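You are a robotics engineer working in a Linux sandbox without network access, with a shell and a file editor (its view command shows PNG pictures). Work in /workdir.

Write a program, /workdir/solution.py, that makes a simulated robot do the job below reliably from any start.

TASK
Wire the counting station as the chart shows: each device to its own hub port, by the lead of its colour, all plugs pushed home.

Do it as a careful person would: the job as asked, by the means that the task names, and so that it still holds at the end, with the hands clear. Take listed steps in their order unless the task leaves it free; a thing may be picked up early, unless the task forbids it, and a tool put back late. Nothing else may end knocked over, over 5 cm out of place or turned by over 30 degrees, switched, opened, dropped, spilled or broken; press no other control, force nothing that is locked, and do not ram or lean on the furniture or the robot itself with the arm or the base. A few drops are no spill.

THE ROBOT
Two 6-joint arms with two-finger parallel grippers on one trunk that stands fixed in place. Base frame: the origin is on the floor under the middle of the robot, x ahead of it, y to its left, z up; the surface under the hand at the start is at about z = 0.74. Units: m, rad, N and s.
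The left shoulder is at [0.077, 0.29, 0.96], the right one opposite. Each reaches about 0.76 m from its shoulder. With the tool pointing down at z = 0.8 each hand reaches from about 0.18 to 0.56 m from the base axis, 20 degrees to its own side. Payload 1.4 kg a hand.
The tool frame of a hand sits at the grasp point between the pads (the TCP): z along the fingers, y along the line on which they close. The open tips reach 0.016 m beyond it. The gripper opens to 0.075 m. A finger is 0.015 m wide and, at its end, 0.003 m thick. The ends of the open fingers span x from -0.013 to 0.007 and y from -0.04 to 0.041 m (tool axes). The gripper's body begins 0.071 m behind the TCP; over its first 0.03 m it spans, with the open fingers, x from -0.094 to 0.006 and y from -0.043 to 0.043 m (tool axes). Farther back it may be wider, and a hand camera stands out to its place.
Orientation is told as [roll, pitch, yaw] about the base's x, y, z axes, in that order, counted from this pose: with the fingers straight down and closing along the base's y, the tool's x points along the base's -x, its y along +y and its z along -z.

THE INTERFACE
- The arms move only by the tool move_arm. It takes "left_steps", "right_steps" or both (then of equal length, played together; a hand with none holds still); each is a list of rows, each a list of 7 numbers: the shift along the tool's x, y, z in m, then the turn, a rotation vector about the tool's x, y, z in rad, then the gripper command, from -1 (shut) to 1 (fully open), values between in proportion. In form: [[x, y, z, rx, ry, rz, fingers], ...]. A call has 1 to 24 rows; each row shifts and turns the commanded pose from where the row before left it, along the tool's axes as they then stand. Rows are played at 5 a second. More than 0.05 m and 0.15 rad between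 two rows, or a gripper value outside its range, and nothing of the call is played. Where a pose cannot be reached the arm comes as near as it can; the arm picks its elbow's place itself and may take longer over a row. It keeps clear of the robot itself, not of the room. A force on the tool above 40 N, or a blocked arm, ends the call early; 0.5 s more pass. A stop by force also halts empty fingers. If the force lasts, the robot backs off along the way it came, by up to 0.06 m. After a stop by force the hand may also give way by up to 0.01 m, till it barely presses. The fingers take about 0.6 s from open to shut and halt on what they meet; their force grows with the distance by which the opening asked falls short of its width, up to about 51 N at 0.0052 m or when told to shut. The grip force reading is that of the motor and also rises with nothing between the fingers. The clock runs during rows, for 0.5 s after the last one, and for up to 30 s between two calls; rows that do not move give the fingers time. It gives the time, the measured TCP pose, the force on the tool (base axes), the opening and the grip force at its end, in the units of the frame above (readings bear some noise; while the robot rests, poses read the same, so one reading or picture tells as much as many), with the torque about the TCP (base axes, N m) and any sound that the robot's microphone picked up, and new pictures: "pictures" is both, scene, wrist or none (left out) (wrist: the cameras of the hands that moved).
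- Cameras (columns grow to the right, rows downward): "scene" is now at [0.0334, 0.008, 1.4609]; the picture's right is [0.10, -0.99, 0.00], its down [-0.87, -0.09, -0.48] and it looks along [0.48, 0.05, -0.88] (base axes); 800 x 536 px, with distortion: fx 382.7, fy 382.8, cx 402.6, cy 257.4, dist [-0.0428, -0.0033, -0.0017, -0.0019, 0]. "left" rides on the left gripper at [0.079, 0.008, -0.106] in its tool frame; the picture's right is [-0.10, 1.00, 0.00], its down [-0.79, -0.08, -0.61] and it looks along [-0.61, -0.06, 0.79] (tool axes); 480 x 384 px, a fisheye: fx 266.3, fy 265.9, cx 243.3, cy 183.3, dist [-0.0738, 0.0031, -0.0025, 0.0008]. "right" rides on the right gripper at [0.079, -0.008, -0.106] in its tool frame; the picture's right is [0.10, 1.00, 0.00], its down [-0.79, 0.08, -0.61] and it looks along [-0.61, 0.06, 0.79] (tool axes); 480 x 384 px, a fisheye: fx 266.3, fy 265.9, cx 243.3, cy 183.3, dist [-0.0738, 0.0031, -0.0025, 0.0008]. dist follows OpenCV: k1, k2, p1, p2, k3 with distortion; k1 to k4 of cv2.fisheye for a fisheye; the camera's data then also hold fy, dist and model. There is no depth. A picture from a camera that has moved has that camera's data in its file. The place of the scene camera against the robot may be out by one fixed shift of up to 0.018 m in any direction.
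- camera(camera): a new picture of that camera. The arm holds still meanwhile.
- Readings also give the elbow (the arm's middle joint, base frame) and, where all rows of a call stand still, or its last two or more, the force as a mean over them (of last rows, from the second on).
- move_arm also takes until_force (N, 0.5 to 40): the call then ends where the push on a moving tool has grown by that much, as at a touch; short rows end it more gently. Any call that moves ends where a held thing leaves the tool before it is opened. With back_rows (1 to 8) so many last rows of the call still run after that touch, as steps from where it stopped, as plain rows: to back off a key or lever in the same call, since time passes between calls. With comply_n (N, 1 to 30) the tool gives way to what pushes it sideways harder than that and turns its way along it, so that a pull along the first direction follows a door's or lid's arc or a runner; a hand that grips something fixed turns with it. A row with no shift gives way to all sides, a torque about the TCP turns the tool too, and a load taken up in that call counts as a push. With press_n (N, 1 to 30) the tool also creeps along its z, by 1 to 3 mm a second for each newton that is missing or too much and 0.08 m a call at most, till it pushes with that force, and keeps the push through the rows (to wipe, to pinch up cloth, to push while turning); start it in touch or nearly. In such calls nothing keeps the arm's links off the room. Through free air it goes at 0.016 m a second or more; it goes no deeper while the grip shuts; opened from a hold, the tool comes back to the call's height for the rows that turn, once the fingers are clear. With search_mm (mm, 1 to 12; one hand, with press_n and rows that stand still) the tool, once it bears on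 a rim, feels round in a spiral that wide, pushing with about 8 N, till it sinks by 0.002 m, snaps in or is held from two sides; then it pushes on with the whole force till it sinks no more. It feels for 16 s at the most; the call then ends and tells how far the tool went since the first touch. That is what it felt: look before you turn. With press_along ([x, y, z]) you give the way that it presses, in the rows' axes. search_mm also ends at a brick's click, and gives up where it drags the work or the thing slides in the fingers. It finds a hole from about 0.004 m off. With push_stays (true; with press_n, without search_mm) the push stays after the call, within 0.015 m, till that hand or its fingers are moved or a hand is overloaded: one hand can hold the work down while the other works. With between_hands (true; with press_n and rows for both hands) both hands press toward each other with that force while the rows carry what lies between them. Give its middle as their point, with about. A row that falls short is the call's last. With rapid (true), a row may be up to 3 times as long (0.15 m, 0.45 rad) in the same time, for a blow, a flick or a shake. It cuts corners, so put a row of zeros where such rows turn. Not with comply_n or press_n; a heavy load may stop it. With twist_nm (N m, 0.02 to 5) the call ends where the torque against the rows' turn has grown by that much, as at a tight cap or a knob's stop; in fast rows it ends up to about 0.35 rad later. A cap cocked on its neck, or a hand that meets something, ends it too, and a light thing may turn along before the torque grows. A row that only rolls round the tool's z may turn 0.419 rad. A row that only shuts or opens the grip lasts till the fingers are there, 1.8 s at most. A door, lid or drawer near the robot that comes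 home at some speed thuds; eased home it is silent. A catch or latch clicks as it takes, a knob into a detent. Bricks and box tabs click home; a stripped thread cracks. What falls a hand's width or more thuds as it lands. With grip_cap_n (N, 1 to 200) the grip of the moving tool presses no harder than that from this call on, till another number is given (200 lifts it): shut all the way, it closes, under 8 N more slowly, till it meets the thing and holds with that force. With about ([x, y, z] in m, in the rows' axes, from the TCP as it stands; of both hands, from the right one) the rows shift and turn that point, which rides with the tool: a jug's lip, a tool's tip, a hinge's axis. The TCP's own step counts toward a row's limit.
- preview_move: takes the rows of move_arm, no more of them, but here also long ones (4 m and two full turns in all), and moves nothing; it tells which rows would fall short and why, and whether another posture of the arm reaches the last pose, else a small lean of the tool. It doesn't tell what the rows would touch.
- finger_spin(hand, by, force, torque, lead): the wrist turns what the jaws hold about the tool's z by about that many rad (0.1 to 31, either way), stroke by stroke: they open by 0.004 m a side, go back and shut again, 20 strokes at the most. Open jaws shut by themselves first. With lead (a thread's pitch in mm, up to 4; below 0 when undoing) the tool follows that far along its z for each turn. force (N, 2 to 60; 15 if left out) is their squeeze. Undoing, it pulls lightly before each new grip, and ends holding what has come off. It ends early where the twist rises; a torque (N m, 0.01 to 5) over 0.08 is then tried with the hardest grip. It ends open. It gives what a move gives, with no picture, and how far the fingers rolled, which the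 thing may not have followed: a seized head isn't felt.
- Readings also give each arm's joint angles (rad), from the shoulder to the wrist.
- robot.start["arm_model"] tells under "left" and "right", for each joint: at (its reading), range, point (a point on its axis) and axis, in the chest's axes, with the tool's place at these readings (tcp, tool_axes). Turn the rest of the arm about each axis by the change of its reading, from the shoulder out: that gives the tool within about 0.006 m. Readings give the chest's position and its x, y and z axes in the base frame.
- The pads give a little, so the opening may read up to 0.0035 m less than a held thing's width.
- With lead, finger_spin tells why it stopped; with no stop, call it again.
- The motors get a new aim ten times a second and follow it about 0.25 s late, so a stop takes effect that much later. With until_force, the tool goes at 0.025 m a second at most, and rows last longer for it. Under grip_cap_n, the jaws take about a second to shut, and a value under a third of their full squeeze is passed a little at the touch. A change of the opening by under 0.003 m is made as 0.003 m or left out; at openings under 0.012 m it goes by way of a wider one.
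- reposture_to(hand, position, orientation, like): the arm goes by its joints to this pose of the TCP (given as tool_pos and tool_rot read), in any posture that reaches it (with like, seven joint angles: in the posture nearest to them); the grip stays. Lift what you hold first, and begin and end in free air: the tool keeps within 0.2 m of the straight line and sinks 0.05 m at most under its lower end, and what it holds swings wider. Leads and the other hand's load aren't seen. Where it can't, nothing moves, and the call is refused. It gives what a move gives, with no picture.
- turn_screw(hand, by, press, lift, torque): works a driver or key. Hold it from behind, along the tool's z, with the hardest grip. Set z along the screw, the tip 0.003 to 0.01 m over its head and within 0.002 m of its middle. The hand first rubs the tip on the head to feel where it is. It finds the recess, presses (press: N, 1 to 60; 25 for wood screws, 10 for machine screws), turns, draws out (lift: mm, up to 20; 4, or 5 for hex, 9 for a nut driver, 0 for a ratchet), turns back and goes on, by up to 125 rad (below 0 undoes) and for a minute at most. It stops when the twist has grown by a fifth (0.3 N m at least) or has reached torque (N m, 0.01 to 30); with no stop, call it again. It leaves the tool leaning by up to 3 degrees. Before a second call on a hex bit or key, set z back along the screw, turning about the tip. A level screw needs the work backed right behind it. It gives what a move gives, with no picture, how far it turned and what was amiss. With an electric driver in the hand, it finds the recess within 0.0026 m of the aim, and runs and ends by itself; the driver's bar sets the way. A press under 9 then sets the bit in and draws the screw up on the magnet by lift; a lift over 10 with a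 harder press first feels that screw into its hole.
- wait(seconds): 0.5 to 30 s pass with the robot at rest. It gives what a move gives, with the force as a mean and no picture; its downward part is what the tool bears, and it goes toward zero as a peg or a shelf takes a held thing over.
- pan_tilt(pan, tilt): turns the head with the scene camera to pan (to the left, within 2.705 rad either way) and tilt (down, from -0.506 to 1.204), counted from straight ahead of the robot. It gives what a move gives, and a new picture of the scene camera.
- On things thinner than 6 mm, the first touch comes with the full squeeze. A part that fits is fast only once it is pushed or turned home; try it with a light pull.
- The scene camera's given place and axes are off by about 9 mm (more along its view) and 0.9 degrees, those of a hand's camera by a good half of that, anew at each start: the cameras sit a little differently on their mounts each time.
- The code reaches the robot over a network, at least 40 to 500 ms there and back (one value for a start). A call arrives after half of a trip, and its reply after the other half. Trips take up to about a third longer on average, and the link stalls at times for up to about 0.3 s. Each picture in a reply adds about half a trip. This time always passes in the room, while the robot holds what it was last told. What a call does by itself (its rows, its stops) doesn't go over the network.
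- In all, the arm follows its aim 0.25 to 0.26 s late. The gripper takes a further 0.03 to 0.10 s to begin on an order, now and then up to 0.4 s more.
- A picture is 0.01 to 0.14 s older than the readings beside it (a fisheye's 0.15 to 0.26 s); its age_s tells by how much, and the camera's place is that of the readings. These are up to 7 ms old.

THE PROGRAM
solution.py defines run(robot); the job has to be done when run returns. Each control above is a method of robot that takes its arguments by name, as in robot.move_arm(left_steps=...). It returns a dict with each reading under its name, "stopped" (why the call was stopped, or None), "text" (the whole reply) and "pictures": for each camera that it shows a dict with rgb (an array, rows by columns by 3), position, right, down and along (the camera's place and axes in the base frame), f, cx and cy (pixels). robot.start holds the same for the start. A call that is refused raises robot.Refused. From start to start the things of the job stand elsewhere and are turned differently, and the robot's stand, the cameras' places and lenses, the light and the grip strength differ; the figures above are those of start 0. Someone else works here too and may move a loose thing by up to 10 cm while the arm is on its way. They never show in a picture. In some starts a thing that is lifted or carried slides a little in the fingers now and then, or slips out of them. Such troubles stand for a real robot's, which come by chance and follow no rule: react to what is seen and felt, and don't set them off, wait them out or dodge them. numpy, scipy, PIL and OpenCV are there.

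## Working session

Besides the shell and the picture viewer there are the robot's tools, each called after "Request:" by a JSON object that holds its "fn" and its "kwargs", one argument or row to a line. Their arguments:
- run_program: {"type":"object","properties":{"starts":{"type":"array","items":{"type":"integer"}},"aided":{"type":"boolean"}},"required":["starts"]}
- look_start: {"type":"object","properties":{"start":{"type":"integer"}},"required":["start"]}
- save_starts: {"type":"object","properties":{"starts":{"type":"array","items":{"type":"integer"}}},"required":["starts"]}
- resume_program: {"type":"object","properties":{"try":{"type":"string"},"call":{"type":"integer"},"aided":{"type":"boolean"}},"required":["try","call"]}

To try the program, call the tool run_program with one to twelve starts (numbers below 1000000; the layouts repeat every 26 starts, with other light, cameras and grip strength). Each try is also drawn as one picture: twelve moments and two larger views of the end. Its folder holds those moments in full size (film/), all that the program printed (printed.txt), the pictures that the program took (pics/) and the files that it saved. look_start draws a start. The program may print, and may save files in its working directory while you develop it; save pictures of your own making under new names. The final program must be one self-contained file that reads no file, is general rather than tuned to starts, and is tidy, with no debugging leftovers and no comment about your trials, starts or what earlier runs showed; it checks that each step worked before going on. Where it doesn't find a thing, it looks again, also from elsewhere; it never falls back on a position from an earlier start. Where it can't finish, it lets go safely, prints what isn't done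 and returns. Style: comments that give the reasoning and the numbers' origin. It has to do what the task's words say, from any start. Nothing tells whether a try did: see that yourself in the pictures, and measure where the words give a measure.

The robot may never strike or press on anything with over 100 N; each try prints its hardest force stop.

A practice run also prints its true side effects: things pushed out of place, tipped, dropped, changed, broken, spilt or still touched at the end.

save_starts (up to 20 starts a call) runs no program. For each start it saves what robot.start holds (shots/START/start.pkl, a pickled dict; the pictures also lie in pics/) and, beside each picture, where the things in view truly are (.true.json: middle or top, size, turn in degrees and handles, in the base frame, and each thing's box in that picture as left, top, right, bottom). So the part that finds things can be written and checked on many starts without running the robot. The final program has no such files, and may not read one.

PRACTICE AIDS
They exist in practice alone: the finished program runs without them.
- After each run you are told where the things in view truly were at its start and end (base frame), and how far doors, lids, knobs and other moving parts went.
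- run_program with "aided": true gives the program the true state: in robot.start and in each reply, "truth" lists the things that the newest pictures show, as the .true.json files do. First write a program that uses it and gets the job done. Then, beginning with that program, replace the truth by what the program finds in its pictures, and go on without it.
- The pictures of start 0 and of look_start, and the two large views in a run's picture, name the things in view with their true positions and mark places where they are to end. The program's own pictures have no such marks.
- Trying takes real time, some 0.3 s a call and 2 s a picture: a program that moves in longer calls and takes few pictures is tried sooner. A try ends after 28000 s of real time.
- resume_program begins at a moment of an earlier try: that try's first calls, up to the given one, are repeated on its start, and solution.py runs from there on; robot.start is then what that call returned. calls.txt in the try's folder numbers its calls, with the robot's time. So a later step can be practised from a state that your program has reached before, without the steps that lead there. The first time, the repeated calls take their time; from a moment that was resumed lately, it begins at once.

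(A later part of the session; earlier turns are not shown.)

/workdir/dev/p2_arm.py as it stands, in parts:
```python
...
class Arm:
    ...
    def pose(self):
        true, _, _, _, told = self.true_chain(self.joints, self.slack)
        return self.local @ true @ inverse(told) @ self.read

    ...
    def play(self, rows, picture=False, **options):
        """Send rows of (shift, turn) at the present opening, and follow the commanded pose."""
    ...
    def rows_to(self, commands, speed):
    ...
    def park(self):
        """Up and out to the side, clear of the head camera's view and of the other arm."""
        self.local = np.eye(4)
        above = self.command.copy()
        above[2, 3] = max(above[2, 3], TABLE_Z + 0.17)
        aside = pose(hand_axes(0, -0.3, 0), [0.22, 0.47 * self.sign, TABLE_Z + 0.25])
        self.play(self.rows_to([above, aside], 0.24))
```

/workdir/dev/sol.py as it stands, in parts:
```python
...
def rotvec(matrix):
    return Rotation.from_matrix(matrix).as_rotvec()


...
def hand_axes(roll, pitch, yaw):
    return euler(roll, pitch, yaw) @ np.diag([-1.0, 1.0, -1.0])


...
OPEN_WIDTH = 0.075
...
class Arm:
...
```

```bash
cd /workdir; cat dev/p2_arm.py
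```

```text
# ---------------------------------------------------------------------------
# An arm. Its readings are degrees off, mostly by a fixed error in each joint, by
# sag and by play. Every hand picture that shows labels refines a model of these
# errors, so that poses can be given and read in the station's frame.
# ---------------------------------------------------------------------------
JOINTS = [0, 1, 3, 4, 5, 6]     # the readings list seven; the third is a dummy
OPEN_WIDTH = 0.075
PLAY = 0.0025                   # half the play in the base joint, rad
OFFSETS, SAG, LAG, MOUNT, STAND = slice(0, 6), slice(6, 12), 12, slice(13, 19), slice(19, 25)
USUAL_ERRORS = np.r_[np.zeros(6), 0, 0.009, 0.002, 0.03, 0.06, 0, PLAY, np.zeros(12)]
ERROR_SPREAD = np.r_[0.015, 0.015, 0.015, 0.05, 0.05, 0.07,         # joint zeros, rad
                     1e-6, 0.01, 0.01, 0.06, 0.06, 0.06,            # sag, rad for each m of lever
                     0.001,                                         # play
                     [0.004] * 3, [0.006] * 3,                      # hand camera on its mount
                     0.015, 0.015, 0.003, 0.004, 0.003, 0.015]      # robot against the station
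JOINT_SCATTER = np.array([0.001, 0.0007, 0.001, 0.002, 0.002, 0.002])   # what the model leaves, rad
FINGERTIPS = np.array([[0.005, 0.039, 0.016], [0.005, -0.039, 0.016]])  # the open fingers' ends, as the camera sees them


def twists_at(frame, axes, points):
    """Columns: how the frame moves, in its own axes, for a turn about each of these lines."""
    back = frame[:3, :3].T
    return np.vstack([back @ np.cross(axes, frame[:3, 3] - points).T, back @ axes.T])


class Arm:
    def __init__(self, robot, side, log):
        self.robot, self.side = robot, side
        self.sign = 1 if side == "left" else -1
        model, start = robot.start["arm_model"][side], robot.start
        chest = pose(np.array(start["chest axes"], float).T, start["chest position"])
        self.home = np.array(model["at"])[JOINTS]
        self.limits = np.array(model["range"])[JOINTS]
        self.points = apply(chest, np.array(model["point"])[JOINTS])
        self.axes = unit(np.array(model["axis"])[JOINTS] @ chest[:3, :3].T)
        self.tool = chest @ pose(Rotation.from_matrix(np.array(model["tool_axes"]).T).as_matrix(), model["tcp"])
        self.errors = USUAL_ERRORS.copy()
        self.covariance = np.diag(ERROR_SPREAD ** 2)
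        self.sightings, self.tip_sightings = [], ([], [])
        self.station = None
        self.base = np.eye(4)       # the base frame in the station's
        self.local = np.eye(4)      # what the last picture showed beyond the model
        self.joints, self.slack = self.home, 0.0
        self.note(start)
        self.command = self.read
        self.opening = self.width
        self.log = log

    # -- kinematics ---------------------------------------------------------
    def chain(self, joints):
        """The tool's pose in the base frame, and the joints' axes and points."""
        frame, axes, points = np.eye(4), [], []
        for axis, point, angle in zip(self.axes, self.points, joints - self.home):
            axes.append(frame[:3, :3] @ axis)
            points.append(apply(frame, point))
            rotation = turn(axis * angle)
            frame = frame @ pose(rotation, point - rotation @ point)
        return frame @ self.tool, np.array(axes), np.array(points)

    def true_chain(self, joints, slack):
        """As chain, with the errors and in the station's frame; also each joint's lever for sag."""
        tool, axes, points = self.chain(joints)
        down, hand = [0, 0, -1], apply(tool, [-0.035, 0, -0.11])
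        levers = (axes * np.cross(hand - points, down)).sum(1)
        levers[:3] += (axes[:3] * np.cross(points[3] - points[:3], down)).sum(1)
        true = joints + self.errors[OFFSETS] + self.errors[SAG] * levers
        true[0] -= self.errors[LAG] * slack
        stand = twist_pose(self.errors[STAND]) @ self.base
        true_tool, axes, points = self.chain(true)
        return stand @ true_tool, axes @ stand[:3, :3].T, apply(stand, points), levers, tool

    def solve(self, goal, joints=None, margin=0.03):
        """Joint readings at which the tool truly is at the goal; None if it is out of reach."""
        joints = self.joints if joints is None else joints
        goal = inverse(self.local) @ goal
        for _ in range(40):
            tool, axes, points, _, _ = self.true_chain(joints, self.slack)
            miss = pose_twist(inverse(tool) @ goal)
            if np.abs(miss).max() < 5e-5:
                return joints
            jacobian = twists_at(tool, axes, points)
            step = np.linalg.solve(jacobian.T @ jacobian + 1e-5 * np.eye(6), jacobian.T @ miss)
            moved = np.clip(joints + step * min(1, 0.5 / np.abs(step).max()),
                            self.limits[:, 0] + margin, self.limits[:, 1] - margin)
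            if np.abs(moved - joints).max() < 1e-5:
                break
            joints = moved
        return None

    def reaches(self, *goals, margin=0.08):
        joints = self.home
        for goal in goals:
            joints = self.solve(goal, joints, margin)
            if joints is None:
                return False
        return True

    # -- readings -----------------------------------------------------------
    def note(self, reply):
        side = self.side
        joints = np.array(reply[side + "_joint angles"])[JOINTS]
        self.slack = np.clip(self.slack + (joints[0] - self.joints[0]) / PLAY, -1, 1)
        self.joints = joints
        self.read = pose(hand_axes(*reply[side + "_tool_rot"]), reply[side + "_tool_pos"])
        self.width = reply[side + "_width"]
        self.force = self.base[:3, :3] @ reply[side + "_force"]

    @property
    def pose(self):
        true, _, _, _, told = self.true_chain(self.joints, self.slack)
        return self.local @ true @ inverse(told) @ self.read

    def camera_model(self, joints, slack, told_camera):
        """The camera's modelled pose, its Jacobian in the errors, and the scatter around it."""
        true, axes, points, levers, told = self.true_chain(joints, slack)
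        camera = true @ inverse(told) @ told_camera @ twist_pose(self.errors[MOUNT])
        by_joint = twists_at(camera, axes, points)
        jacobian = np.c_[by_joint, by_joint * levers, -slack * by_joint[:, 0], np.eye(6),
                         np.vstack([camera[:3, :3].T, np.zeros((3, 3))]),
                         twists_at(camera, np.eye(3), np.zeros((3, 3)))]
        scatter = (by_joint * JOINT_SCATTER ** 2) @ by_joint.T + np.diag([2e-4] * 3 + [5e-4] * 3) ** 2
        return camera, jacobian, scatter

    def look(self, reply=None, hidden=None):
        """A hand picture, located against the labels. The model learns from it."""
        reply = reply or self.robot.camera(camera=self.side)
        view = View(reply["pictures"][self.side])
        state = (self.joints, self.slack, view.told)
        self.told_mount = inverse(self.read) @ view.told
        view.pose, jacobian, scatter = self.camera_model(*state)
        doubt = jacobian @ self.covariance @ jacobian.T + scatter
        information, gradient, view.marks = self.station.locate(view, doubt, hidden and hidden(view))
        if view.marks >= 25:
            keep = np.eye(6) - information @ np.linalg.inv(information + np.linalg.inv(scatter))
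            self.sightings.append((state, view.pose, keep @ information, keep @ gradient))
            self.calibrate()
            self.local = view.pose @ inverse(self.camera_model(*state)[0])
        else:
            view.pose = self.local @ self.camera_model(*state)[0]
        self.log("look", self, view)
        return view

    @property
    def mount(self):
        """The camera in the tool's frame."""
        return self.told_mount @ twist_pose(self.errors[MOUNT])

    def note_fingertips(self, view):
        """Find the open fingers' ends against the table: they tie the camera to the tool."""
        grid = np.stack(np.meshgrid(*[np.arange(-30, 30, 0.25)] * 2), -1)
        for tip, sightings in zip(FINGERTIPS, self.tip_sightings):
            expected, behind = view.pixels(apply(inverse(self.mount), [tip, tip - [0, 0, 0.01]]))
            if not -0.24 < view.on_level(expected, 0)[0, 0] < -0.03:
                continue
            ahead = unit(expected - behind)
            pixels = expected + grid[..., :1] * ahead + grid[..., 1:] * ahead[::-1] * [1, -1]
            value = sample(view.value, pixels)
            dark, bright = np.percentile(value, 2), np.median(value[:, -40:])
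            _, parts = cv2.connectedComponents((value < 0.55 * dark + 0.45 * bright).astype(np.uint8))
            finger = parts == np.bincount(parts[:, 0], minlength=2)[1:].argmax() + 1
            widths = finger.sum(0)
            end = int((widths > 4).sum())
            # A finger is a narrow wedge; anything else is dark background that merged with it.
            if bright > 1.7 * dark and 50 < end < 225 and 12 < widths[end - 16] < 44 > widths[end - 48] / 1.7:
                sightings.append(pixels[int(round(np.nonzero(finger[:, end - 16:end])[0].mean())), end])
        self.eye = view
        self.calibrate()

    def fingertip_pixels(self):
        """The ends' places in the picture, once two sightings of each agree."""
        places = []
        for sightings in map(np.array, self.tip_sightings):
            agreeing = [sightings[np.linalg.norm(sightings - one, axis=1) < 1.5] for one in sightings]
            if max(map(len, agreeing), default=0) < 2:
                return None
            places.append(max(agreeing, key=len).mean(0))
        return np.array(places)

    def calibrate(self):
        """Least squares of the arm's errors over all pictures so far."""
        tips = self.fingertip_pixels()
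        for _ in range(3 if len(self.sightings) < 8 else 1):
            information = np.diag(ERROR_SPREAD ** -2.0)
            gradient = information @ (self.errors - USUAL_ERRORS)
            for state, seen, weight, slope in self.sightings:
                camera, jacobian, _ = self.camera_model(*state)
                miss = pose_twist(inverse(seen) @ camera)
                trust = 1 / (1 + miss @ weight @ miss / 30)     # pictures in contact or amiss count less
                information += trust * jacobian.T @ weight @ jacobian
                gradient += trust * jacobian.T @ (weight @ miss + slope)
            if tips is not None:
                jacobian, miss = slopes(lambda twist: (self.eye.pixels(
                    apply(inverse(self.mount @ twist_pose(twist)), FINGERTIPS)) - tips).ravel() / 0.5, TWIST_STEPS)
                information[MOUNT, MOUNT] += jacobian.T @ jacobian
                gradient[MOUNT] += jacobian.T @ miss
            self.covariance = np.linalg.inv(information)
            self.errors = self.errors - self.covariance @ gradient

    # -- motion -------------------------------------------------------------
    def play(self, rows, picture=False, **options):
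        """Send rows of (shift, turn) at the present opening, and follow the commanded pose."""
        grip = float(np.clip(2 * self.opening / OPEN_WIDTH - 1, -1, 1))
        for first in range(0, len(rows), 24):
            part, last = rows[first:first + 24], first + 24 >= len(rows)
            reply = self.robot.move_arm(**{self.side + "_steps": [[*map(float, row), grip] for row in part]},
                                        pictures="wrist" if picture and last else "none", **options)
            self.note(reply)
            for row in part:
                self.command = self.command @ twist_pose(np.asarray(row, float))
            self.log("move", self, reply)
            # After a stop, or where the robot steered by force, it goes on from where it is.
            if (reply["stopped"] or "press_n" in options or "comply_n" in options
                    or np.linalg.norm(self.command[:3, 3] - self.read[:3, 3]) > 0.02):
                self.command = self.read
                break
        return reply

    def rows_to(self, commands, speed):
        rows, now = [], self.command
        for goal in commands:
            travel, swing = goal[:3, 3] - now[:3, 3], rotvec(now[:3, :3].T @ goal[:3, :3])
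            count = int(max(np.linalg.norm(travel) / min(speed / 5, 0.048),
                            np.linalg.norm(swing) / min(speed * 0.9, 0.14)) + 1)
            for _ in range(count):
                rows.append(np.r_[now[:3, :3].T @ travel, swing] / count)
                now = now @ twist_pose(rows[-1])
        return rows

    def command_for(self, goal):
        joints = self.solve(goal)
        if joints is None:
            joints = self.solve(goal, self.home)
        if joints is None:
            raise Trouble(f"the {self.side} hand cannot reach {goal[:3, 3].round(3)}")
        return self.chain(joints)[0]

    def move(self, *goals, speed=0.2, rest=0, picture=False, **options):
        """Go through true poses in straight lines; speed in m/s."""
        rows = self.rows_to([self.command_for(goal) for goal in goals], speed)
        return self.play(rows + [np.zeros(6)] * (rest + picture), picture, **options)

    def grip(self, opening, rest=1, **options):
        self.opening = opening
        return self.play([np.zeros(6)] * rest, **options)

    def settle(self, goal, tolerance=0.0006, tries=5):
        """Friction leaves the tool millimetres off: add what is missing to the command."""
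        for _ in range(tries):
            miss = pose_twist(inverse(self.pose) @ goal)
            if np.linalg.norm(miss[:3]) < tolerance and np.linalg.norm(miss[3:]) < 0.02:
                return True
            self.play(self.rows_to([self.command @ twist_pose(0.8 * miss)], 0.05))
        return False

    def park(self):
        """Up and out to the side, clear of the head camera's view and of the other arm."""
        self.local = np.eye(4)
        above = self.command.copy()
        above[2, 3] = max(above[2, 3], TABLE_Z + 0.17)
        aside = pose(hand_axes(0, -0.3, 0), [0.22, 0.47 * self.sign, TABLE_Z + 0.25])
        self.play(self.rows_to([above, aside], 0.24))
```

```bash
cd /workdir; cat dev/p3_plug.py; cat dev/harness.py; cat solution.py; cat dev/build.sh
```

```text
# ---------------------------------------------------------------------------
# Plugs. A plug's frame lies in the middle of its body's front, which is flush
# with the device once it is home; x runs along the metal tip, z is up in the port.
# ---------------------------------------------------------------------------
class Shape:
    """A rounded body with a metal tip before it and a cone for the cable behind it (sizes in mm)."""

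    def __init__(self, length, width, height, corner, fillet, tip, tip_width, tip_height, cone, cone_radius):
        self.length, self.width, self.height, self.tip = np.array([length, width, height, tip]) / 1000
        self.round = width == height
        angles = np.radians([a + 90 * quarter for quarter in range(4) for a in (0, 30, 60, 90)])
        ring = np.c_[np.cos(angles), np.sin(angles)]
        centres = np.repeat([[1, 1], [-1, 1], [-1, -1], [1, -1]], 4, 0) * [width / 2 - corner, height / 2 - corner]
        self.body = np.array([[x, *point] for bend in np.radians([0, 45, 90])
                              for x in (-fillet * (1 - np.sin(bend)), fillet * (1 - np.sin(bend)) - length)
                              for point in centres + ring * (corner - fillet * (1 - np.cos(bend)))]) / 1000
        self.cone = np.array([[x, *(point * radius)] for point in ring
                              for x, radius in ((-length, cone_radius), (-length - cone, 2.3))]) / 1000
        self.cable = np.array([[x, *(point * radius)] for point in ring
                               for x, radius in ((-length - cone, 2.3), (-length - cone - 12, 5))]) / 1000
        self.metal = np.array([[x, y * tip_width / 2, z * tip_height / 2]
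                               for x in (0, tip) for y in (1, -1) for z in (1, -1)]) / 1000
        self.middle = np.array([-self.length / 2, 0, 0])


SHAPES = {"flat": Shape(28, 17, 9.5, 1.5, 1.5, 10, 12, 4.5, 9, 3.2),
          "square": Shape(28, 15, 12, 1.5, 1.5, 13, 12, 8.5, 9, 3.2),
          "slim": Shape(28, 13, 8, 1.5, 1.5, 7, 8.3, 2.6, 9, 3.0),
          "barrel": Shape(28, 11, 11, 4.5, 2, 10, 5.5, 5.5, 9, 3.2),
          "jack": Shape(28, 10, 10, 4.5, 2, 14, 3.5, 3.5, 9, 3.2)}


def hull(pixels):
    """Indices of the convex outline of these pixels."""
    return cv2.convexHull(pixels.astype(np.float32), returnPoints=False)[:, 0]


def depth_inside(pixels, outline):
    """How far inside the convex outline of a set of points each pixel is; below 0 outside."""
    corners = outline[hull(outline)]
    sides = unit(np.roll(corners, -1, 0) - corners)
    gaps = pixels[:, None] - corners
    return (sides[:, 0] * gaps[..., 1] - sides[:, 1] * gaps[..., 0]).min(1)


def paint(canvas, pixels, value=1.0):
    cv2.fillConvexPoly(canvas, np.round(pixels[hull(pixels)] * 16).astype(np.int32), value, cv2.LINE_8, 4)


class Plug:
    def __init__(self, colour, kind, frame):
        self.colour, self.kind, self.frame = colour, kind, frame
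        self.shape = SHAPES[kind]
        self.match = 0.0        # share of its outline that the last picture bore out

    @property
    def middle(self):
        return apply(self.frame, self.shape.middle)

    @property
    def on_edge(self):
        return not self.shape.round and abs(self.frame[2, 2]) < 0.7

    def outline(self, view):
        """Points of the plug's frame on its coloured outline, with their pixels and outward normals."""
        shape = self.shape
        body, cone, cable, metal = (view.project(apply(self.frame, part))
                                    for part in (shape.body, shape.cone, shape.cable, shape.metal))
        from_front = apply(inverse(self.frame), view.pose[:3, 3])[0] > 0
        found = []
        for part, pixels, covers in ((shape.body, body, [cone, cable] + [metal] * bool(from_front)),
                                     (shape.cone, cone, [body, cable])):
            order = hull(pixels)
            order = np.r_[order, order[0]]
            sides = np.diff(pixels[order], axis=0)
            run = np.r_[0, np.cumsum(np.linalg.norm(sides, axis=1))]
            stations = np.arange(0.5, run[-1], 1.5)
            points = np.stack([np.interp(stations, run, column) for column in part[order].T], 1)
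            at = view.project(apply(self.frame, points))
            normals = unit(sides[np.searchsorted(run, stations) - 1])[:, ::-1] * [1, -1]
            free = np.all([depth_inside(at, cover) < -1.2 for cover in covers], axis=0)
            found.append((points[free], at[free], normals[free]))
        return [np.concatenate(columns) for columns in zip(*found)]

    def fit(self, view, spread, reaches=(5, 3, 2, 2), pivot=None):
        """Refine the pose on the colour's edges; spread is its doubt, as a twist about the pivot."""
        centre = shift(*(self.shape.middle if pivot is None else pivot))
        expected, prior = self.frame @ centre, np.diag(np.asarray(spread, float) ** -2)
        for reach in reaches:
            points, pixels, normals = self.outline(view)
            found = view.edges(view.masks[self.colour], pixels, normals, reach)
            good = np.isfinite(found)
            if good.sum() < 8:
                self.match = 0.0
                return self
            points, normals = points[good] - centre[:3, 3], normals[good]
            targets = pixels[good] + found[good, None] * normals
            for _ in range(2):
                now = self.frame @ centre
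                jacobian, miss = slopes(lambda twist: (
                    (view.project(apply(now @ twist_pose(twist), points)) - targets) * normals).sum(1), TWIST_STEPS)
                weight = 1 / (1 + (miss / (0.3 * reach)) ** 2) / 0.7 ** 2
                step = -np.linalg.solve(jacobian.T @ (weight[:, None] * jacobian) + prior,
                                        jacobian.T @ (weight * miss) + prior @ pose_twist(inverse(expected) @ now))
                self.frame = now @ twist_pose(step) @ inverse(centre)
        self.match = np.exp(-((miss + jacobian @ step) / 0.9) ** 2).sum() / len(good)
        return self


def lying(colour, kind, middle, yaw, on_edge=False):
    shape = SHAPES[kind]
    height = shape.width if on_edge else shape.height
    frame = pose(euler(on_edge * np.pi / 2, 0, yaw), [middle[0], middle[1], height / 2])
    return Plug(colour, kind, frame @ shift(*-shape.middle))
import sys,pickle,time,traceback
sys.path.insert(0,'/workdir/dev')
import sol
from sol import *
np.set_printoptions(linewidth=200,suppress=True)
REC=[]
VERB=True
STD=[h+k for h in ('left_','right_') for k in ('tool_pos','tool_rot','force','ft_torque','width','finger_force','joint angles','elbow')]+['chest position','chest axes','head pan, tilt']
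def show(P):
    R=P[:3,:3]@np.diag([-1.,1,-1]);return '%s %s'%((P[:3,3]*1000).round(1),np.degrees(Rotation.from_matrix(R).as_euler('xyz')).round(1))
def log(kind,arm,x):
    if kind=='look':
        REC.append(dict(kind='look',joints=arm.joints,slack=arm.slack,read=arm.read,side=arm.side,pic=x.lens,pose=x.pose.copy(),tool=arm.pose,mount=arm.mount,width=arm.width,marks=x.marks,errors=arm.errors.copy()))
        if VERB: print('  look',len(REC)-1,arm.side,'marks',x.marks,'local',(pose_twist(inverse(arm.pose)@arm.local@arm.pose)*1000).round(1))
    elif VERB:
        extra=[l for l in x['text'].split('\n') if ': ' not in l or l.split(': ')[0] not in x]
        if extra: print('  TEXT',extra)
        print('  %.1f'%x['t'],arm.side[0],show(arm.pose),'lag',((arm.read[:3,3]-arm.command[:3,3])*1000).round(1),'F',arm.force.round(1),'w',arm.width,x['stopped'] or '',*[ '%s=%s'%(k,x[k]) for k in x if k not in ('stopped','text','t','pictures','truth') and k not in STD and 'allow a turn' not in k])
def setup(robot,sides=('left','right')):
    arms={h:Arm(robot,h,log) for h in ('left','right')}
    for a in arms.values(): a.opening=OPEN_WIDTH;a.park()
    v=View(robot.camera(camera='scene')['pictures']['scene']);S=find_station(v)
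    REC.append(dict(kind='scene',pic=v.lens,pose=v.pose.copy()))
    for h,a in arms.items():
        a.station=S;a.base=inverse(S.frame)
        if h not in sides: continue
        s=a.sign
        for x,y,z,p,w in ((-.15,.14,.11,-.5,-.2),(-.14,.22,.06,-.55,-.9),(-.15,.0,.06,-.4,.8),(-.11,.06,.11,-.1,0),(-.07,.05,.05,-.65,0)):
            a.local=np.eye(4)
            vv=a.look(a.move(pose(hand_axes(0,p,w*s),[x,y*s,z]),picture=True));a.note_fingertips(vv)
        print('tips',[np.round(t,1).tolist() for t in a.tip_sightings],a.fingertip_pixels());print(np.degrees(a.errors[:13]).round(2),(a.errors[13:]*1000).round(1))
        a.park()
    return arms,S,v
def save(**k):
    pickle.dump((REC,k),open('rec.pkl','wb'))
def true_plugs(reply,S,arm):
    W=twist_pose(arm.errors[STAND])@arm.base
    return {t['name']:(apply(W,t['centre']),t['yaw'],t['tilt']) for t in reply['truth'] if 'plug' in t['name']}
import sys; sys.path.insert(0,'/workdir/dev')
from harness import *
def run(robot):
    arms,S,v=setup(robot)
    r=robot.camera(camera='scene')
    for h,names in (('left',['red flat plug','red square plug','green flat plug','green barrel plug']),('right',['blue flat plug','blue jack plug','yellow flat plug','yellow slim plug'])):
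        a=arms[h];tp=true_plugs(r,S,a)
        for n in names[1::2]+names[:1]:
            c,yaw,_=tp[n];print(n,c,yaw)
            for pitch,w in ((0,0.3),(-0.3,1.2),(-0.6,-1.4),(-0.6,0.0),(-0.65,0.7)):
                R=hand_axes(0,pitch,w*a.sign)
                off=R@[-0.05 if pitch==0 else -0.0,0,0];off[2]=0
                P=pose(R,[c[0]+off[0],c[1]+off[1],0.03])
                P[0,3]=min(P[0,3],-0.085)
                if not a.reaches(P): print('no');continue
                a.local=np.eye(4)
                a.look(a.move(shift(0,0,0.04)@P,P,picture=True));REC[-1].update(name=n,c=c,yaw=yaw);a.move(shift(0,0,0.04)@P)
        for pitch in (-0.6,-0.7):
            P=pose(hand_axes(0,pitch,0),[-0.1,0.01*a.sign,0.03]);a.opening=0.03;a.look(a.move(shift(0,0,0.04)@P,P,picture=True))
            for k in range(6):
                a.move(shift(0,0,-0.011-0.002*k)@P,speed=0.02)
            a.move(shift(0,0,0.04)@P)
        P=pose(hand_axes(0,-0.6,0),[-0.19,0.26*a.sign,0.07]);print(a.move(P)['text'])
        rows=[[*r_,0] for r_ in a.rows_to([a.command_for(shift(0,0,-0.04)@P)],0.2)]
        print(robot.preview_move(**{h+'_steps':rows}))
        a.opening=0.075;a.park()
    save()
#!/bin/bash
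cd /workdir/dev; cat p[0-9]_*.py > sol.py
```

```bash
cd /workdir; ls runs/006_start1 runs/006_start1/pics | head -70; ls shots/3 shots/3/*; cat tmp/crop.py; cat shots/3/pics/000_scene.true.json | head -80
```

```text
runs/006_start1:
calls.txt
film
film.png
pics
printed.txt
solution.py

runs/006_start1/pics:
000_left.json
000_left.png
000_right.json
000_right.png
000_scene.json
000_scene.png
003_scene.json
003_scene.png
004_left.json
004_left.png
005_left.json
005_left.png
007_left.json
007_left.png
008_left.json
008_left.png
010_left.json
010_left.png
013_right.json
013_right.png
014_right.json
014_right.png
015_right.json
015_right.png
017_right.json
017_right.png
018_right.json
018_right.png
021_scene.json
021_scene.png
022_left.json
022_left.png
024_left.json
024_left.png
027_left.json
027_left.png
030_left.json
030_left.png
032_left.json
032_left.png
035_left.json
035_left.png
038_left.json
038_left.png
040_left.json
040_left.png
043_left.json
043_left.png
045_left.json
045_left.png
048_left.json
048_left.png
050_left.json
050_left.png
053_left.json
053_left.png
055_left.json
055_left.png
058_left.json
058_left.png
067_left.json
shots/3/start.pkl

shots/3:
pics
start.pkl

shots/3/pics:
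000_left.json
000_left.png
000_left.true.json
000_right.json
000_right.png
000_right.true.json
000_scene.json
000_scene.png
000_scene.true.json
import sys,pickle; sys.path.insert(0,'/workdir/dev')
from sol import *
REC,k=pickle.load(open('runs/005_start3/rec.pkl','rb'))
T=[]
for r in REC:
    if 'name' in r:
        v=View(r['pic']);v.pose=r['pose'];c=r['c']
        for dy in (0,):
            u=v.project(c+[0,dy,-0.004]);im=cv2.getRectSubPix(r['pic']['rgb'],(130,110),(float(u[0]),float(u[1])))
            T.append(cv2.resize(im[::-1,::-1,::-1],None,fx=3,fy=3,interpolation=cv2.INTER_CUBIC))
while len(T)%5: T.append(T[0]*0)
cv2.imwrite('tmp/m.png',np.vstack([np.hstack(T[i:i+5]) for i in range(0,len(T),5)]))
{"time_s": 0.0, "things": [{"name": "green lead", "centre": [0.515, 0.461, 0.742], "corners": [[0.609, 0.502, 0.742], [0.396, 0.457, 0.745], [0.408, 0.41, 0.745], [0.619, 0.472, 0.742]], "top_z": 0.745, "box": [170, 202, 204, 295]}, {"name": "green flat plug", "centre": [0.387, 0.405, 0.745], "size": [0.017, 0.01, 0.046], "yaw": 104.0, "tilt": 90, "foot_top_z": [0.74, 0.749], "box": [191, 291, 202, 314]}, {"name": "green barrel plug", "centre": [0.376, 0.452, 0.745], "size": [0.011, 0.011, 0.046], "yaw": 104.0, "tilt": 90, "foot_top_z": [0.74, 0.751], "box": [165, 294, 173, 318]}, {"name": "blue lead", "centre": [0.372, -0.198, 0.742], "corners": [[0.362, -0.124, 0.745], [0.343, -0.244, 0.742], [0.376, -0.256, 0.742], [0.409, -0.133, 0.745]], "top_z": 0.745, "box": [488, 305, 563, 346]}, {"name": "blue flat plug", "centre": [0.365, -0.103, 0.745], "size": [0.017, 0.01, 0.046], "yaw": -10.0, "tilt": 90, "foot_top_z": [0.74, 0.749], "box": [461, 321, 488, 334]}, {"name": "blue jack plug", "centre": [0.413, -0.11, 0.745], "size": [0.01, 0.01, 0.051], "yaw": -10.0, "tilt":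 90, "foot_top_z": [0.74, 0.75], "box": [464, 299, 492, 308]}, {"name": "red lead", "centre": [0.398, 0.213, 0.742], "corners": [[0.382, 0.266, 0.742], [0.369, 0.148, 0.746], [0.417, 0.144, 0.745], [0.417, 0.265, 0.742]], "top_z": 0.746, "box": [268, 289, 338, 319]}, {"name": "red flat plug", "centre": [0.415, 0.123, 0.745], "size": [0.017, 0.01, 0.046], "yaw": 176.0, "tilt": 90, "foot_top_z": [0.74, 0.749], "box": [338, 290, 364, 302]}, {"name": "red square plug", "centre": [0.367, 0.125, 0.746], "size": [0.015, 0.012, 0.05], "yaw": 176.0, "tilt": 90, "foot_top_z": [0.74, 0.752], "box": [333, 315, 362, 325]}, {"name": "yellow lead", "centre": [0.55, -0.385, 0.742], "corners": [[0.628, -0.333, 0.742], [0.438, -0.402, 0.744], [0.455, -0.447, 0.745], [0.643, -0.368, 0.742]], "top_z": 0.745, "box": [601, 215, 654, 298]}, {"name": "yellow flat plug", "centre": [0.436, -0.454, 0.745], "size": [0.017, 0.01, 0.046], "yaw": 111.0, "tilt": 90, "foot_top_z": [0.74, 0.749], "box": [653, 290, 672, 313]}, {"name": "yellow slim plug", "centre": [0.42, -0.409, 0.744], "size": [0.013, 0.008, 0.044], "yaw": 111.0, "tilt": 90, "foot_top_z": [0.74, 0.748], "box": [631, 297, 648, 319]}, {"name": "blank block", "centre": [0.378, -0.591, 0.75], "size": [0.013, 0.024, 0.021], "yaw": -13.0, "tilt": 0, "foot_top_z": [0.74, 0.761], "box": [734, 325, 744, 337]}, {"name": "figure five block", "centre": [0.436, -0.591, 0.752], "size": [0.013, 0.024, 0.024], "yaw": -84.0, "tilt": 0, "foot_top_z": [0.74, 0.764], "box": [725, 294, 743, 311]}, {"name": "letter f block", "centre": [0.376, -0.649, 0.752], "size": [0.013, 0.024, 0.024], "yaw": -78.0, "tilt": 0, "foot_top_z": [0.74, 0.764], "box": [766, 325, 785, 341]}, {"name": "letter r block", "centre": [0.439, -0.644, 0.752], "size": [0.013, 0.024, 0.024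], "yaw": -76.0, "tilt": 0, "foot_top_z": [0.74, 0.764]}]}
```

View /workdir/start0/pics/000_scene.png

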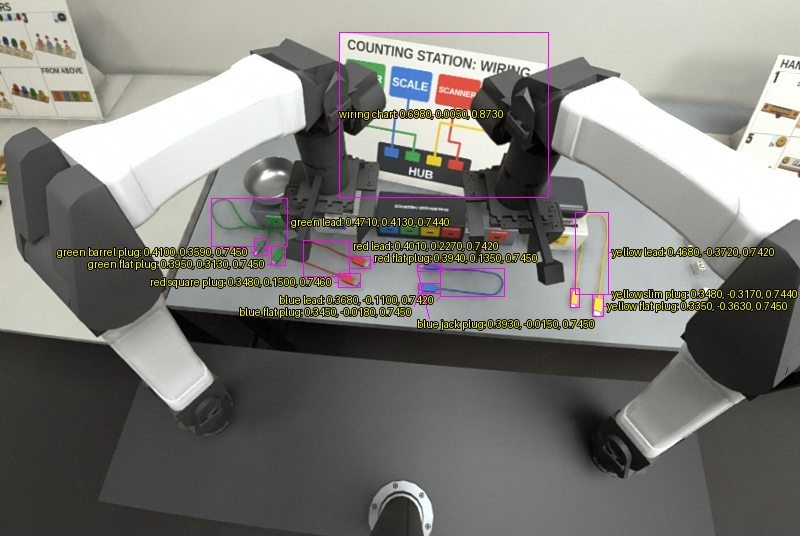

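View /workdir/runs/006_start1/film.png

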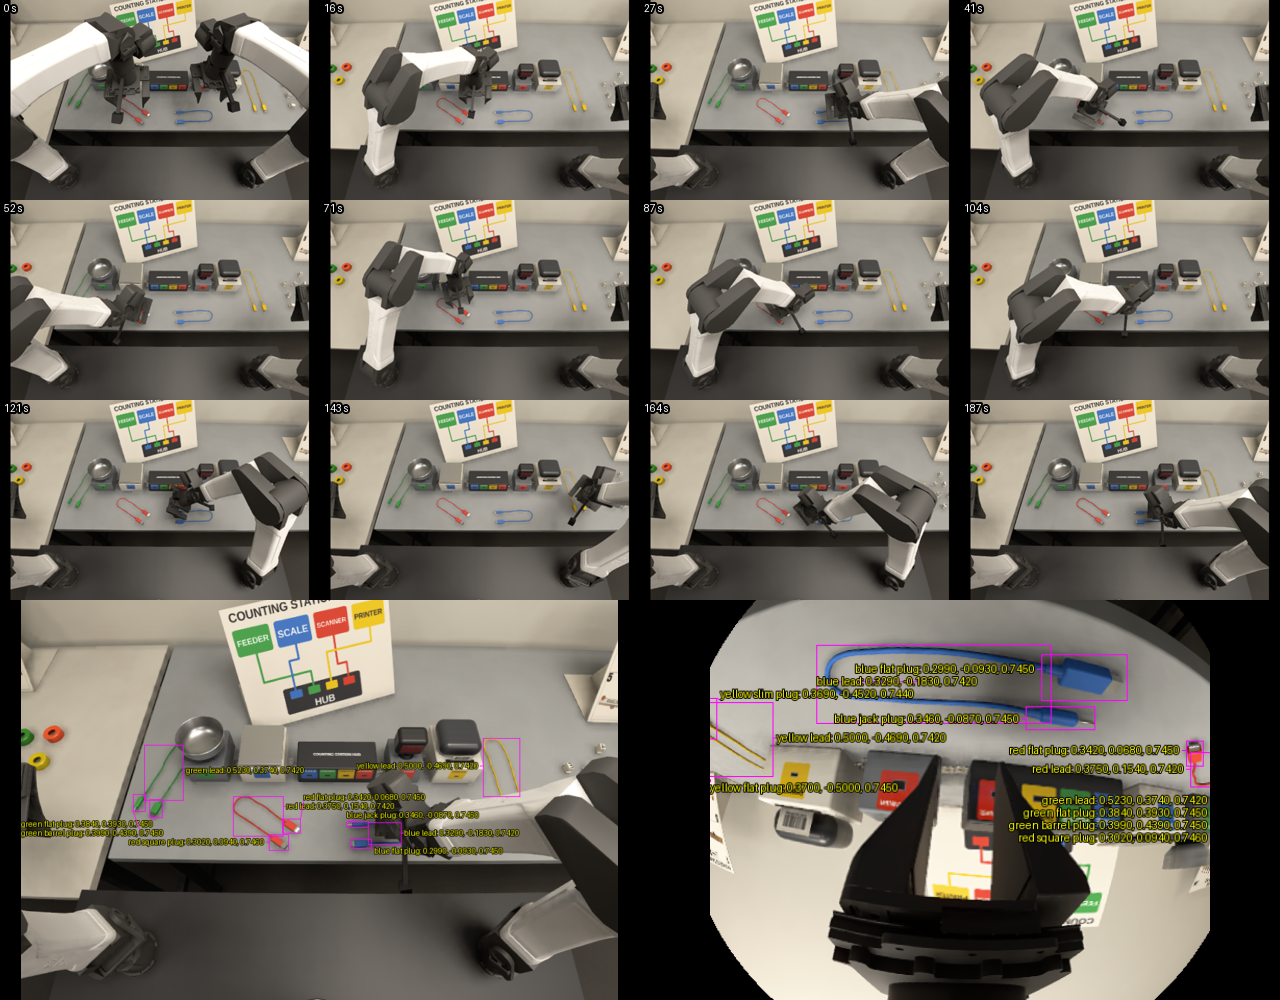

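View /workdir/tmp/m.png

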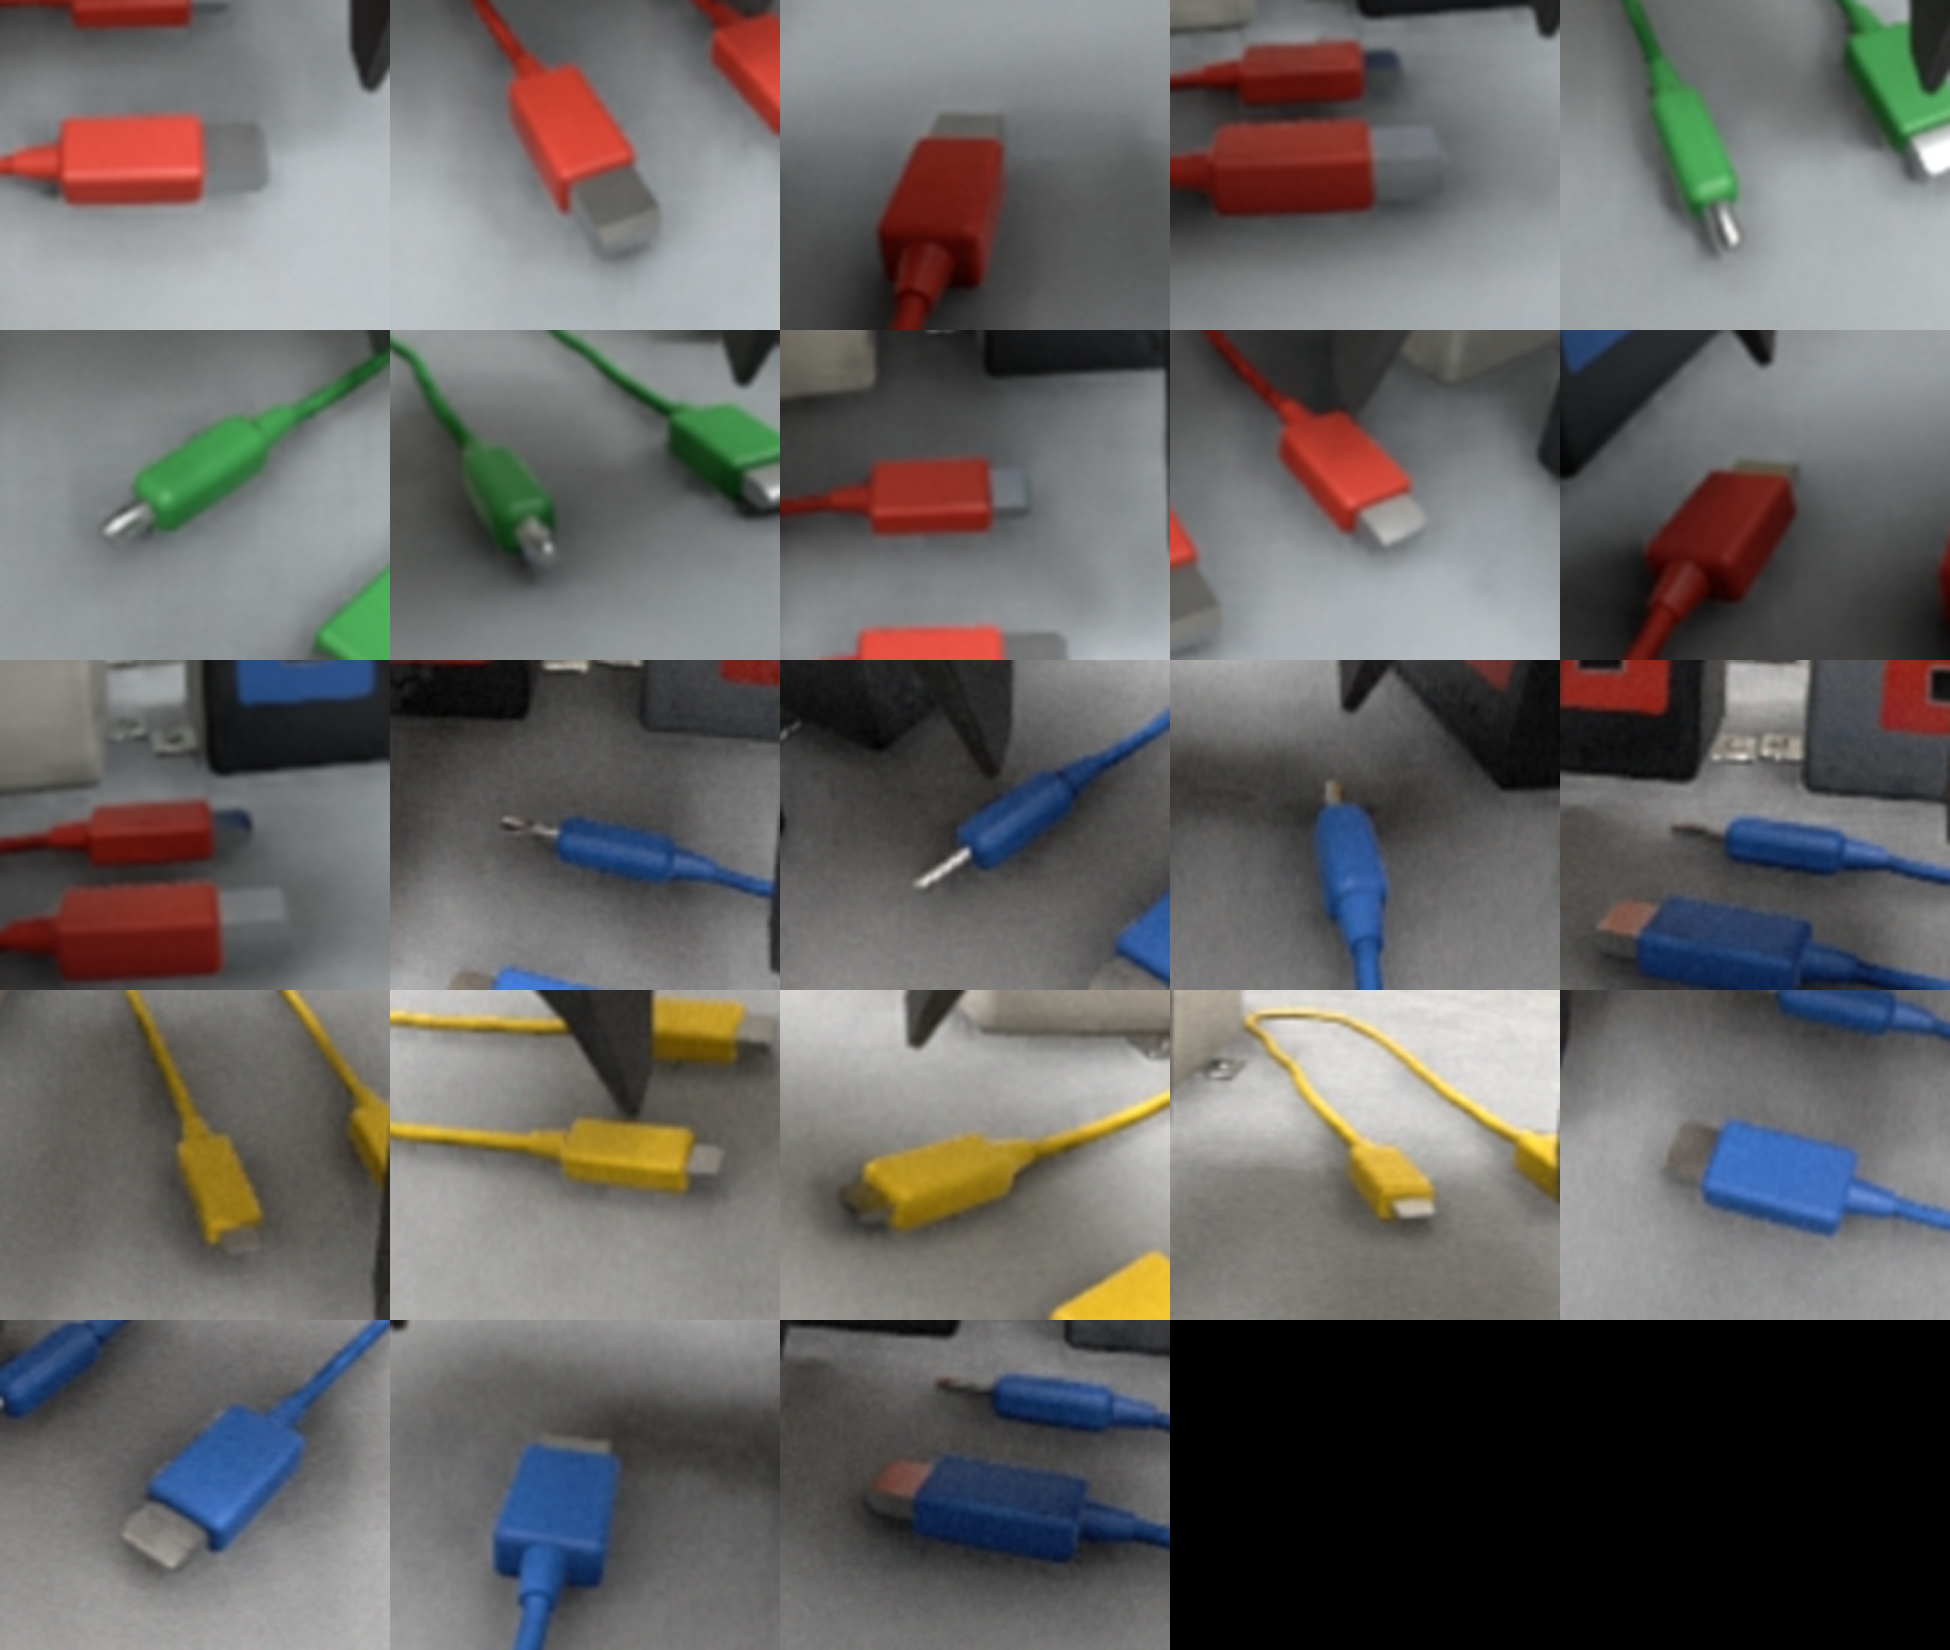

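```bash
cd /workdir; grep -n -i "fall short\|TEXT\|reach" runs/006_start1/printed.txt | cut -c1-900 | head -30; python3 -c "
import pickle
s=pickle.load(open('shots/3/start.pkl','rb'))
import pprint
pprint.pprint(s['arm_model']['left'])
print(s['text'][:3000])
"
```

```text
21:  27.5 r [-146.1 -126.8   59.6] [  2.  -27.3   7.3] lag [   0.5 -127.6    0.5] F [-1.1 -1.  -0.4] w 0.0751  right hand out of reach, approached as far as the arm can=row 6 (row 6: the arm would meet the robot's body; short by 0.003 m and 0.017 rad)
41:  50.1 l [-151.8  139.1   70.5] [ -0.5 -34.6 -19.1] lag [ 1.   0.8 40.7] F [-0.9  0.2 -0.1] w 0.0751  left hand out of reach, approached as far as the arm can=row 9 (row 9: the arm would meet the robot's body; short by 0.0 m and 0.087 rad)
43:  51.0 l [-152.6  139.5   70.5] [ -0.5 -34.5 -19.3] lag [1.7 2.1 0.7] F [ 0.1  0.8 -0.5] w 0.0751  left hand out of reach, approached as far as the arm can=row 1 (row 1: the arm would meet the robot's body; short by 0.001 m and 0.122 rad)
44:  51.7 l [-152.1  139.2   70.7] [ -0.5 -34.6 -19.2] lag [ 4.3  2.  40.9] F [-0.4  0.5  0.2] w 0.0751  left hand out of reach, approached as far as the arm can=row 1 (row 1: the arm would meet the robot's body; short by 0.001 m and 0.122 rad)
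46:  52.6 l [-152.5  139.4   70.5] [ -0.5 -34.5 -19.3] lag [4.4 1.7 0.7] F [0.4 1.1 0.2] w 0.0751  left hand out of reach, approached as far as the arm can=row 1 (row 1: the arm would meet the robot's body; short by 0.001 m and 0.14 rad)
48:  55.0 l [-29.7 180.2  89.9] [-16.9  16.2 -29.3] lag [  53.4 -318.4   62.9] F [ 0.2 -0.2  5.4] w 0.0748 stopped in row 9 (left hand): the force on the tool passed its limit at 78 N (the readings are from after the stop); the commanded pose is now the measured one left hand out of reach, approached as far as the arm can=row 8 (row 8: the arm can't take that pose from this posture; short by 0.019 m and 0.035 rad) stops so far=1, the hardest at 78 N stopped in row 9 (left hand)=the force on the tool passed its limit at 78 N (the readings are from after the stop); the commanded pose is now the measured one
95:  105.1 l [-138.8  112.2   66.7] [  1.  -37.5  -0.4] lag [  51.6 -147.1   -0.9] F [ 0.4 -0.6  0.5] w 0.0305  left hand out of reach, approached as far as the arm can=row 3 (row 3: the arm would meet the robot's body; short by 0.005 m and 0.0 rad) stops so far=2, the hardest at 78 N
105:left hand out of reach, approached as far as the arm can: row 3 (row 3: the arm would meet the robot's body; short by 0.005 m and 0.0 rad)
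119:{'stopped': None, 'text': "left hand would fall short: row 1, 2, 3, 4, 5 (row 1: the arm would meet the robot's body; short by 0.032 m and 0.017 rad; no clear posture reaches the last pose from here; it does with the tool turned by [0.035, 0.524, 0.0] rad about the base axes)", 'left hand would fall short': "row 1, 2, 3, 4, 5 (row 1: the arm would meet the robot's body; short by 0.032 m and 0.017 rad; no clear posture reaches the last pose from here; it does with the tool turned by [0.035, 0.524, 0.0] rad about the base axes)", 'truth': [{'name': 'green lead', 'centre': [0.523, 0.374, 0.742], 'corners': [[0.419, 0.433, 0.745], [0.404, 0.387, 0.745], [0.617, 0.329, 0.742], [0.625, 0.361, 0.742]], 'top_z': 0.745}, {'name': 'green flat plug', 'centre': [0.384, 0.393, 0.745], 'size': [0.017, 0.01, 0.046], 'yaw': 72.0, 'tilt': 90, 'foot_top_z': [0.74, 0.749]}, {'name': 'green barrel plug'
159:  153.7 r [-153.2  -52.3   67.6] [ -0.8 -34.2  29.4] lag [ 0.9 -2.1 37.6] F [-0.1 -1.3 -1.3] w 0.0751  right hand out of reach, approached as far as the arm can=row 7 (row 7: the arm would meet the robot's body; short by 0.0 m and 0.087 rad) stops so far=2, the hardest at 78 N
161:  154.5 r [-154.   -50.5   67.8] [ -0.4 -34.2  29.4] lag [ 0.9 -0.2 -2. ] F [ 0.5  0.  -0.2] w 0.0751  right hand out of reach, approached as far as the arm can=row 1 (row 1: the arm would meet the robot's body; short by 0.001 m and 0.122 rad) stops so far=2, the hardest at 78 N
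162:  155.3 r [-153.5  -51.4   67.9] [ -0.7 -34.2  29.4] lag [-1.  -0.9 39. ] F [-0.2 -0.2 -0.2] w 0.0751  right hand out of reach, approached as far as the arm can=row 1 (row 1: the arm would meet the robot's body; short by 0.0 m and 0.14 rad) stops so far=2, the hardest at 78 N
164:  156.2 r [-153.2  -50.9   67.8] [ -0.3 -34.3  29. ] lag [-0.3 -0.  -1. ] F [ 0.3 -0.9 -0.7] w 0.0751  right hand out of reach, approached as far as the arm can=row 1 (row 1: the arm would meet the robot's body; short by 0.001 m and 0.14 rad) stops so far=2, the hardest at 78 N
185:  186.6 r [-138.8 -111.2   66.9] [ -0.5 -37.7   0.7] lag [ 51.5 152.8  -1.1] F [ 0.4  0.9 -0.9] w 0.03  right hand out of reach, approached as far as the arm can=row 3 (row 3: the arm would meet the robot's body; short by 0.006 m and 0.0 rad) stops so far=2, the hardest at 78 N
203:right hand out of reach, approached as far as the arm can: row 3 (row 3: the arm would meet the robot's body; short by 0.006 m and 0.0 rad)
218:    raise Trouble(f"the {self.side} hand cannot reach {goal[:3, 3].round(3)}")
219:sol.Trouble: the right hand cannot reach [-0.19 -0.26  0.03]
{'at': [0.49847, 0.20926, 0.0, 1.45072, 1.48196, 1.56643, 0.49567],
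 'axis': [[0.0, 0.0, -1.0],
          [0.4781, 0.8783, 0.0],
          [0.0, 0.0, 0.0],
          [0.4781, 0.8783, 0.0],
          [0.4781, 0.8783, 0.0],
          [0.8783, -0.4781, -0.0004],
          [0.0024, 0.0036, 1.0]],
 'point': [[0.06, 0.3, -0.0409],
           [0.0776, 0.2904, 0.0],
           [0.0776, 0.2904, 0.0],
           [0.1257, 0.2642, 0.2582],
           [0.3447, 0.145, 0.2962],
           [0.3794, 0.1261, 0.2222],
           [0.3446, 0.1449, 0.1869]],
 'range': [[-2.58309, 3.01942],
           [-1.53589, 2.05949],
           [0.0, 0.0],
           [0.03491, 3.05433],
           [-1.53589, 1.53589],
           [0.03491, 3.10669],
           [-2.05949, 2.05949]],
 'slides': [False, False, False, False, False, False, False],
 'tcp': [0.3003, 0.1445, 0.056],
 'tool_axes': [[-1.0, 0.0028, 0.0024],
               [0.0028, 1.0, -0.0036],
               [-0.0024, -0.0036, -1.0]]}
t: 0.0
left_tool_pos: [0.3005, 0.1445, 1.0161]
left_tool_rot: [-0.003, 0.002, -0.003]
left_force: [-0.2, 0.1, -0.7]
left_ft_torque: [-0.02, 0.01, 0.02]
left_width: 0.075
left_finger_force: 0.1
left_joint angles: [0.499, 0.209, 0.0, 1.45, 1.482, 1.567, 0.496]
left_elbow: [0.1259, 0.2639, 1.218]
right_tool_pos: [0.2658, -0.4547, 0.9783]
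right_tool_rot: [-0.014, -0.002, -0.002]
right_force: [0.6, 0.6, -0.4]
right_ft_torque: [-0.01, 0.03, -0.01]
right_width: 0.075
right_finger_force: 0.1
right_joint angles: [-0.55, 0.073, 0.0, 1.756, 1.304, 1.581, -0.546]
right_elbow: [0.094, -0.3209, 1.2229]
chest position: [-0.0, -0.0001, 0.96]
chest axes: [[1.0, 0.0, 0.0], [0.0, 1.0, 0.0], [0.0, 0.0, 1.0]]
head pan, tilt: [0.049, 0.99]
```

```bash
cd /workdir; cat > solution.py <<'EOF'
import sys; sys.path.insert(0,'/workdir/dev')
from harness import *
def run(robot):
    arms={h:Arm(robot,h,log) for h in ('left','right')}
    for a in arms.values(): a.opening=OPEN_WIDTH;a.park()
    a=arms['left']
    a.play(a.rows_to([pose(hand_axes(0,-0.3,0),[0.40,0.2,0.92])],0.2))
    out=[]
    for z in (0.755,0.80,0.86):
      for pitch in (0,-0.35,-0.65):
        for yaw in (-100,-60,-30,0,30,60,100):
          for y in (-0.05,0.07,0.2,0.33,0.46):
            R=hand_axes(0,pitch,np.radians(yaw))
            P=pose(R,[0.42,y,z])
            now=a.command
            rows=[np.r_[now[:3,:3].T@(P[:3,3]-now[:3,3]),rotvec(now[:3,:3].T@R)]]
            rows+=[np.r_[R.T@[-0.011,0,0],0,0,0]]*23
            try: t=robot.preview_move(left_steps=[[*map(float,r),1] for r in rows])['text']
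            except robot.Refused as e: t='REF '+str(e)
            out.append((z,pitch,yaw,y,t))
    pickle.dump(out,open('prev.pkl','wb'))
    for o in out[-10:]: print(o)
EOF
```

```text
(no output)
```

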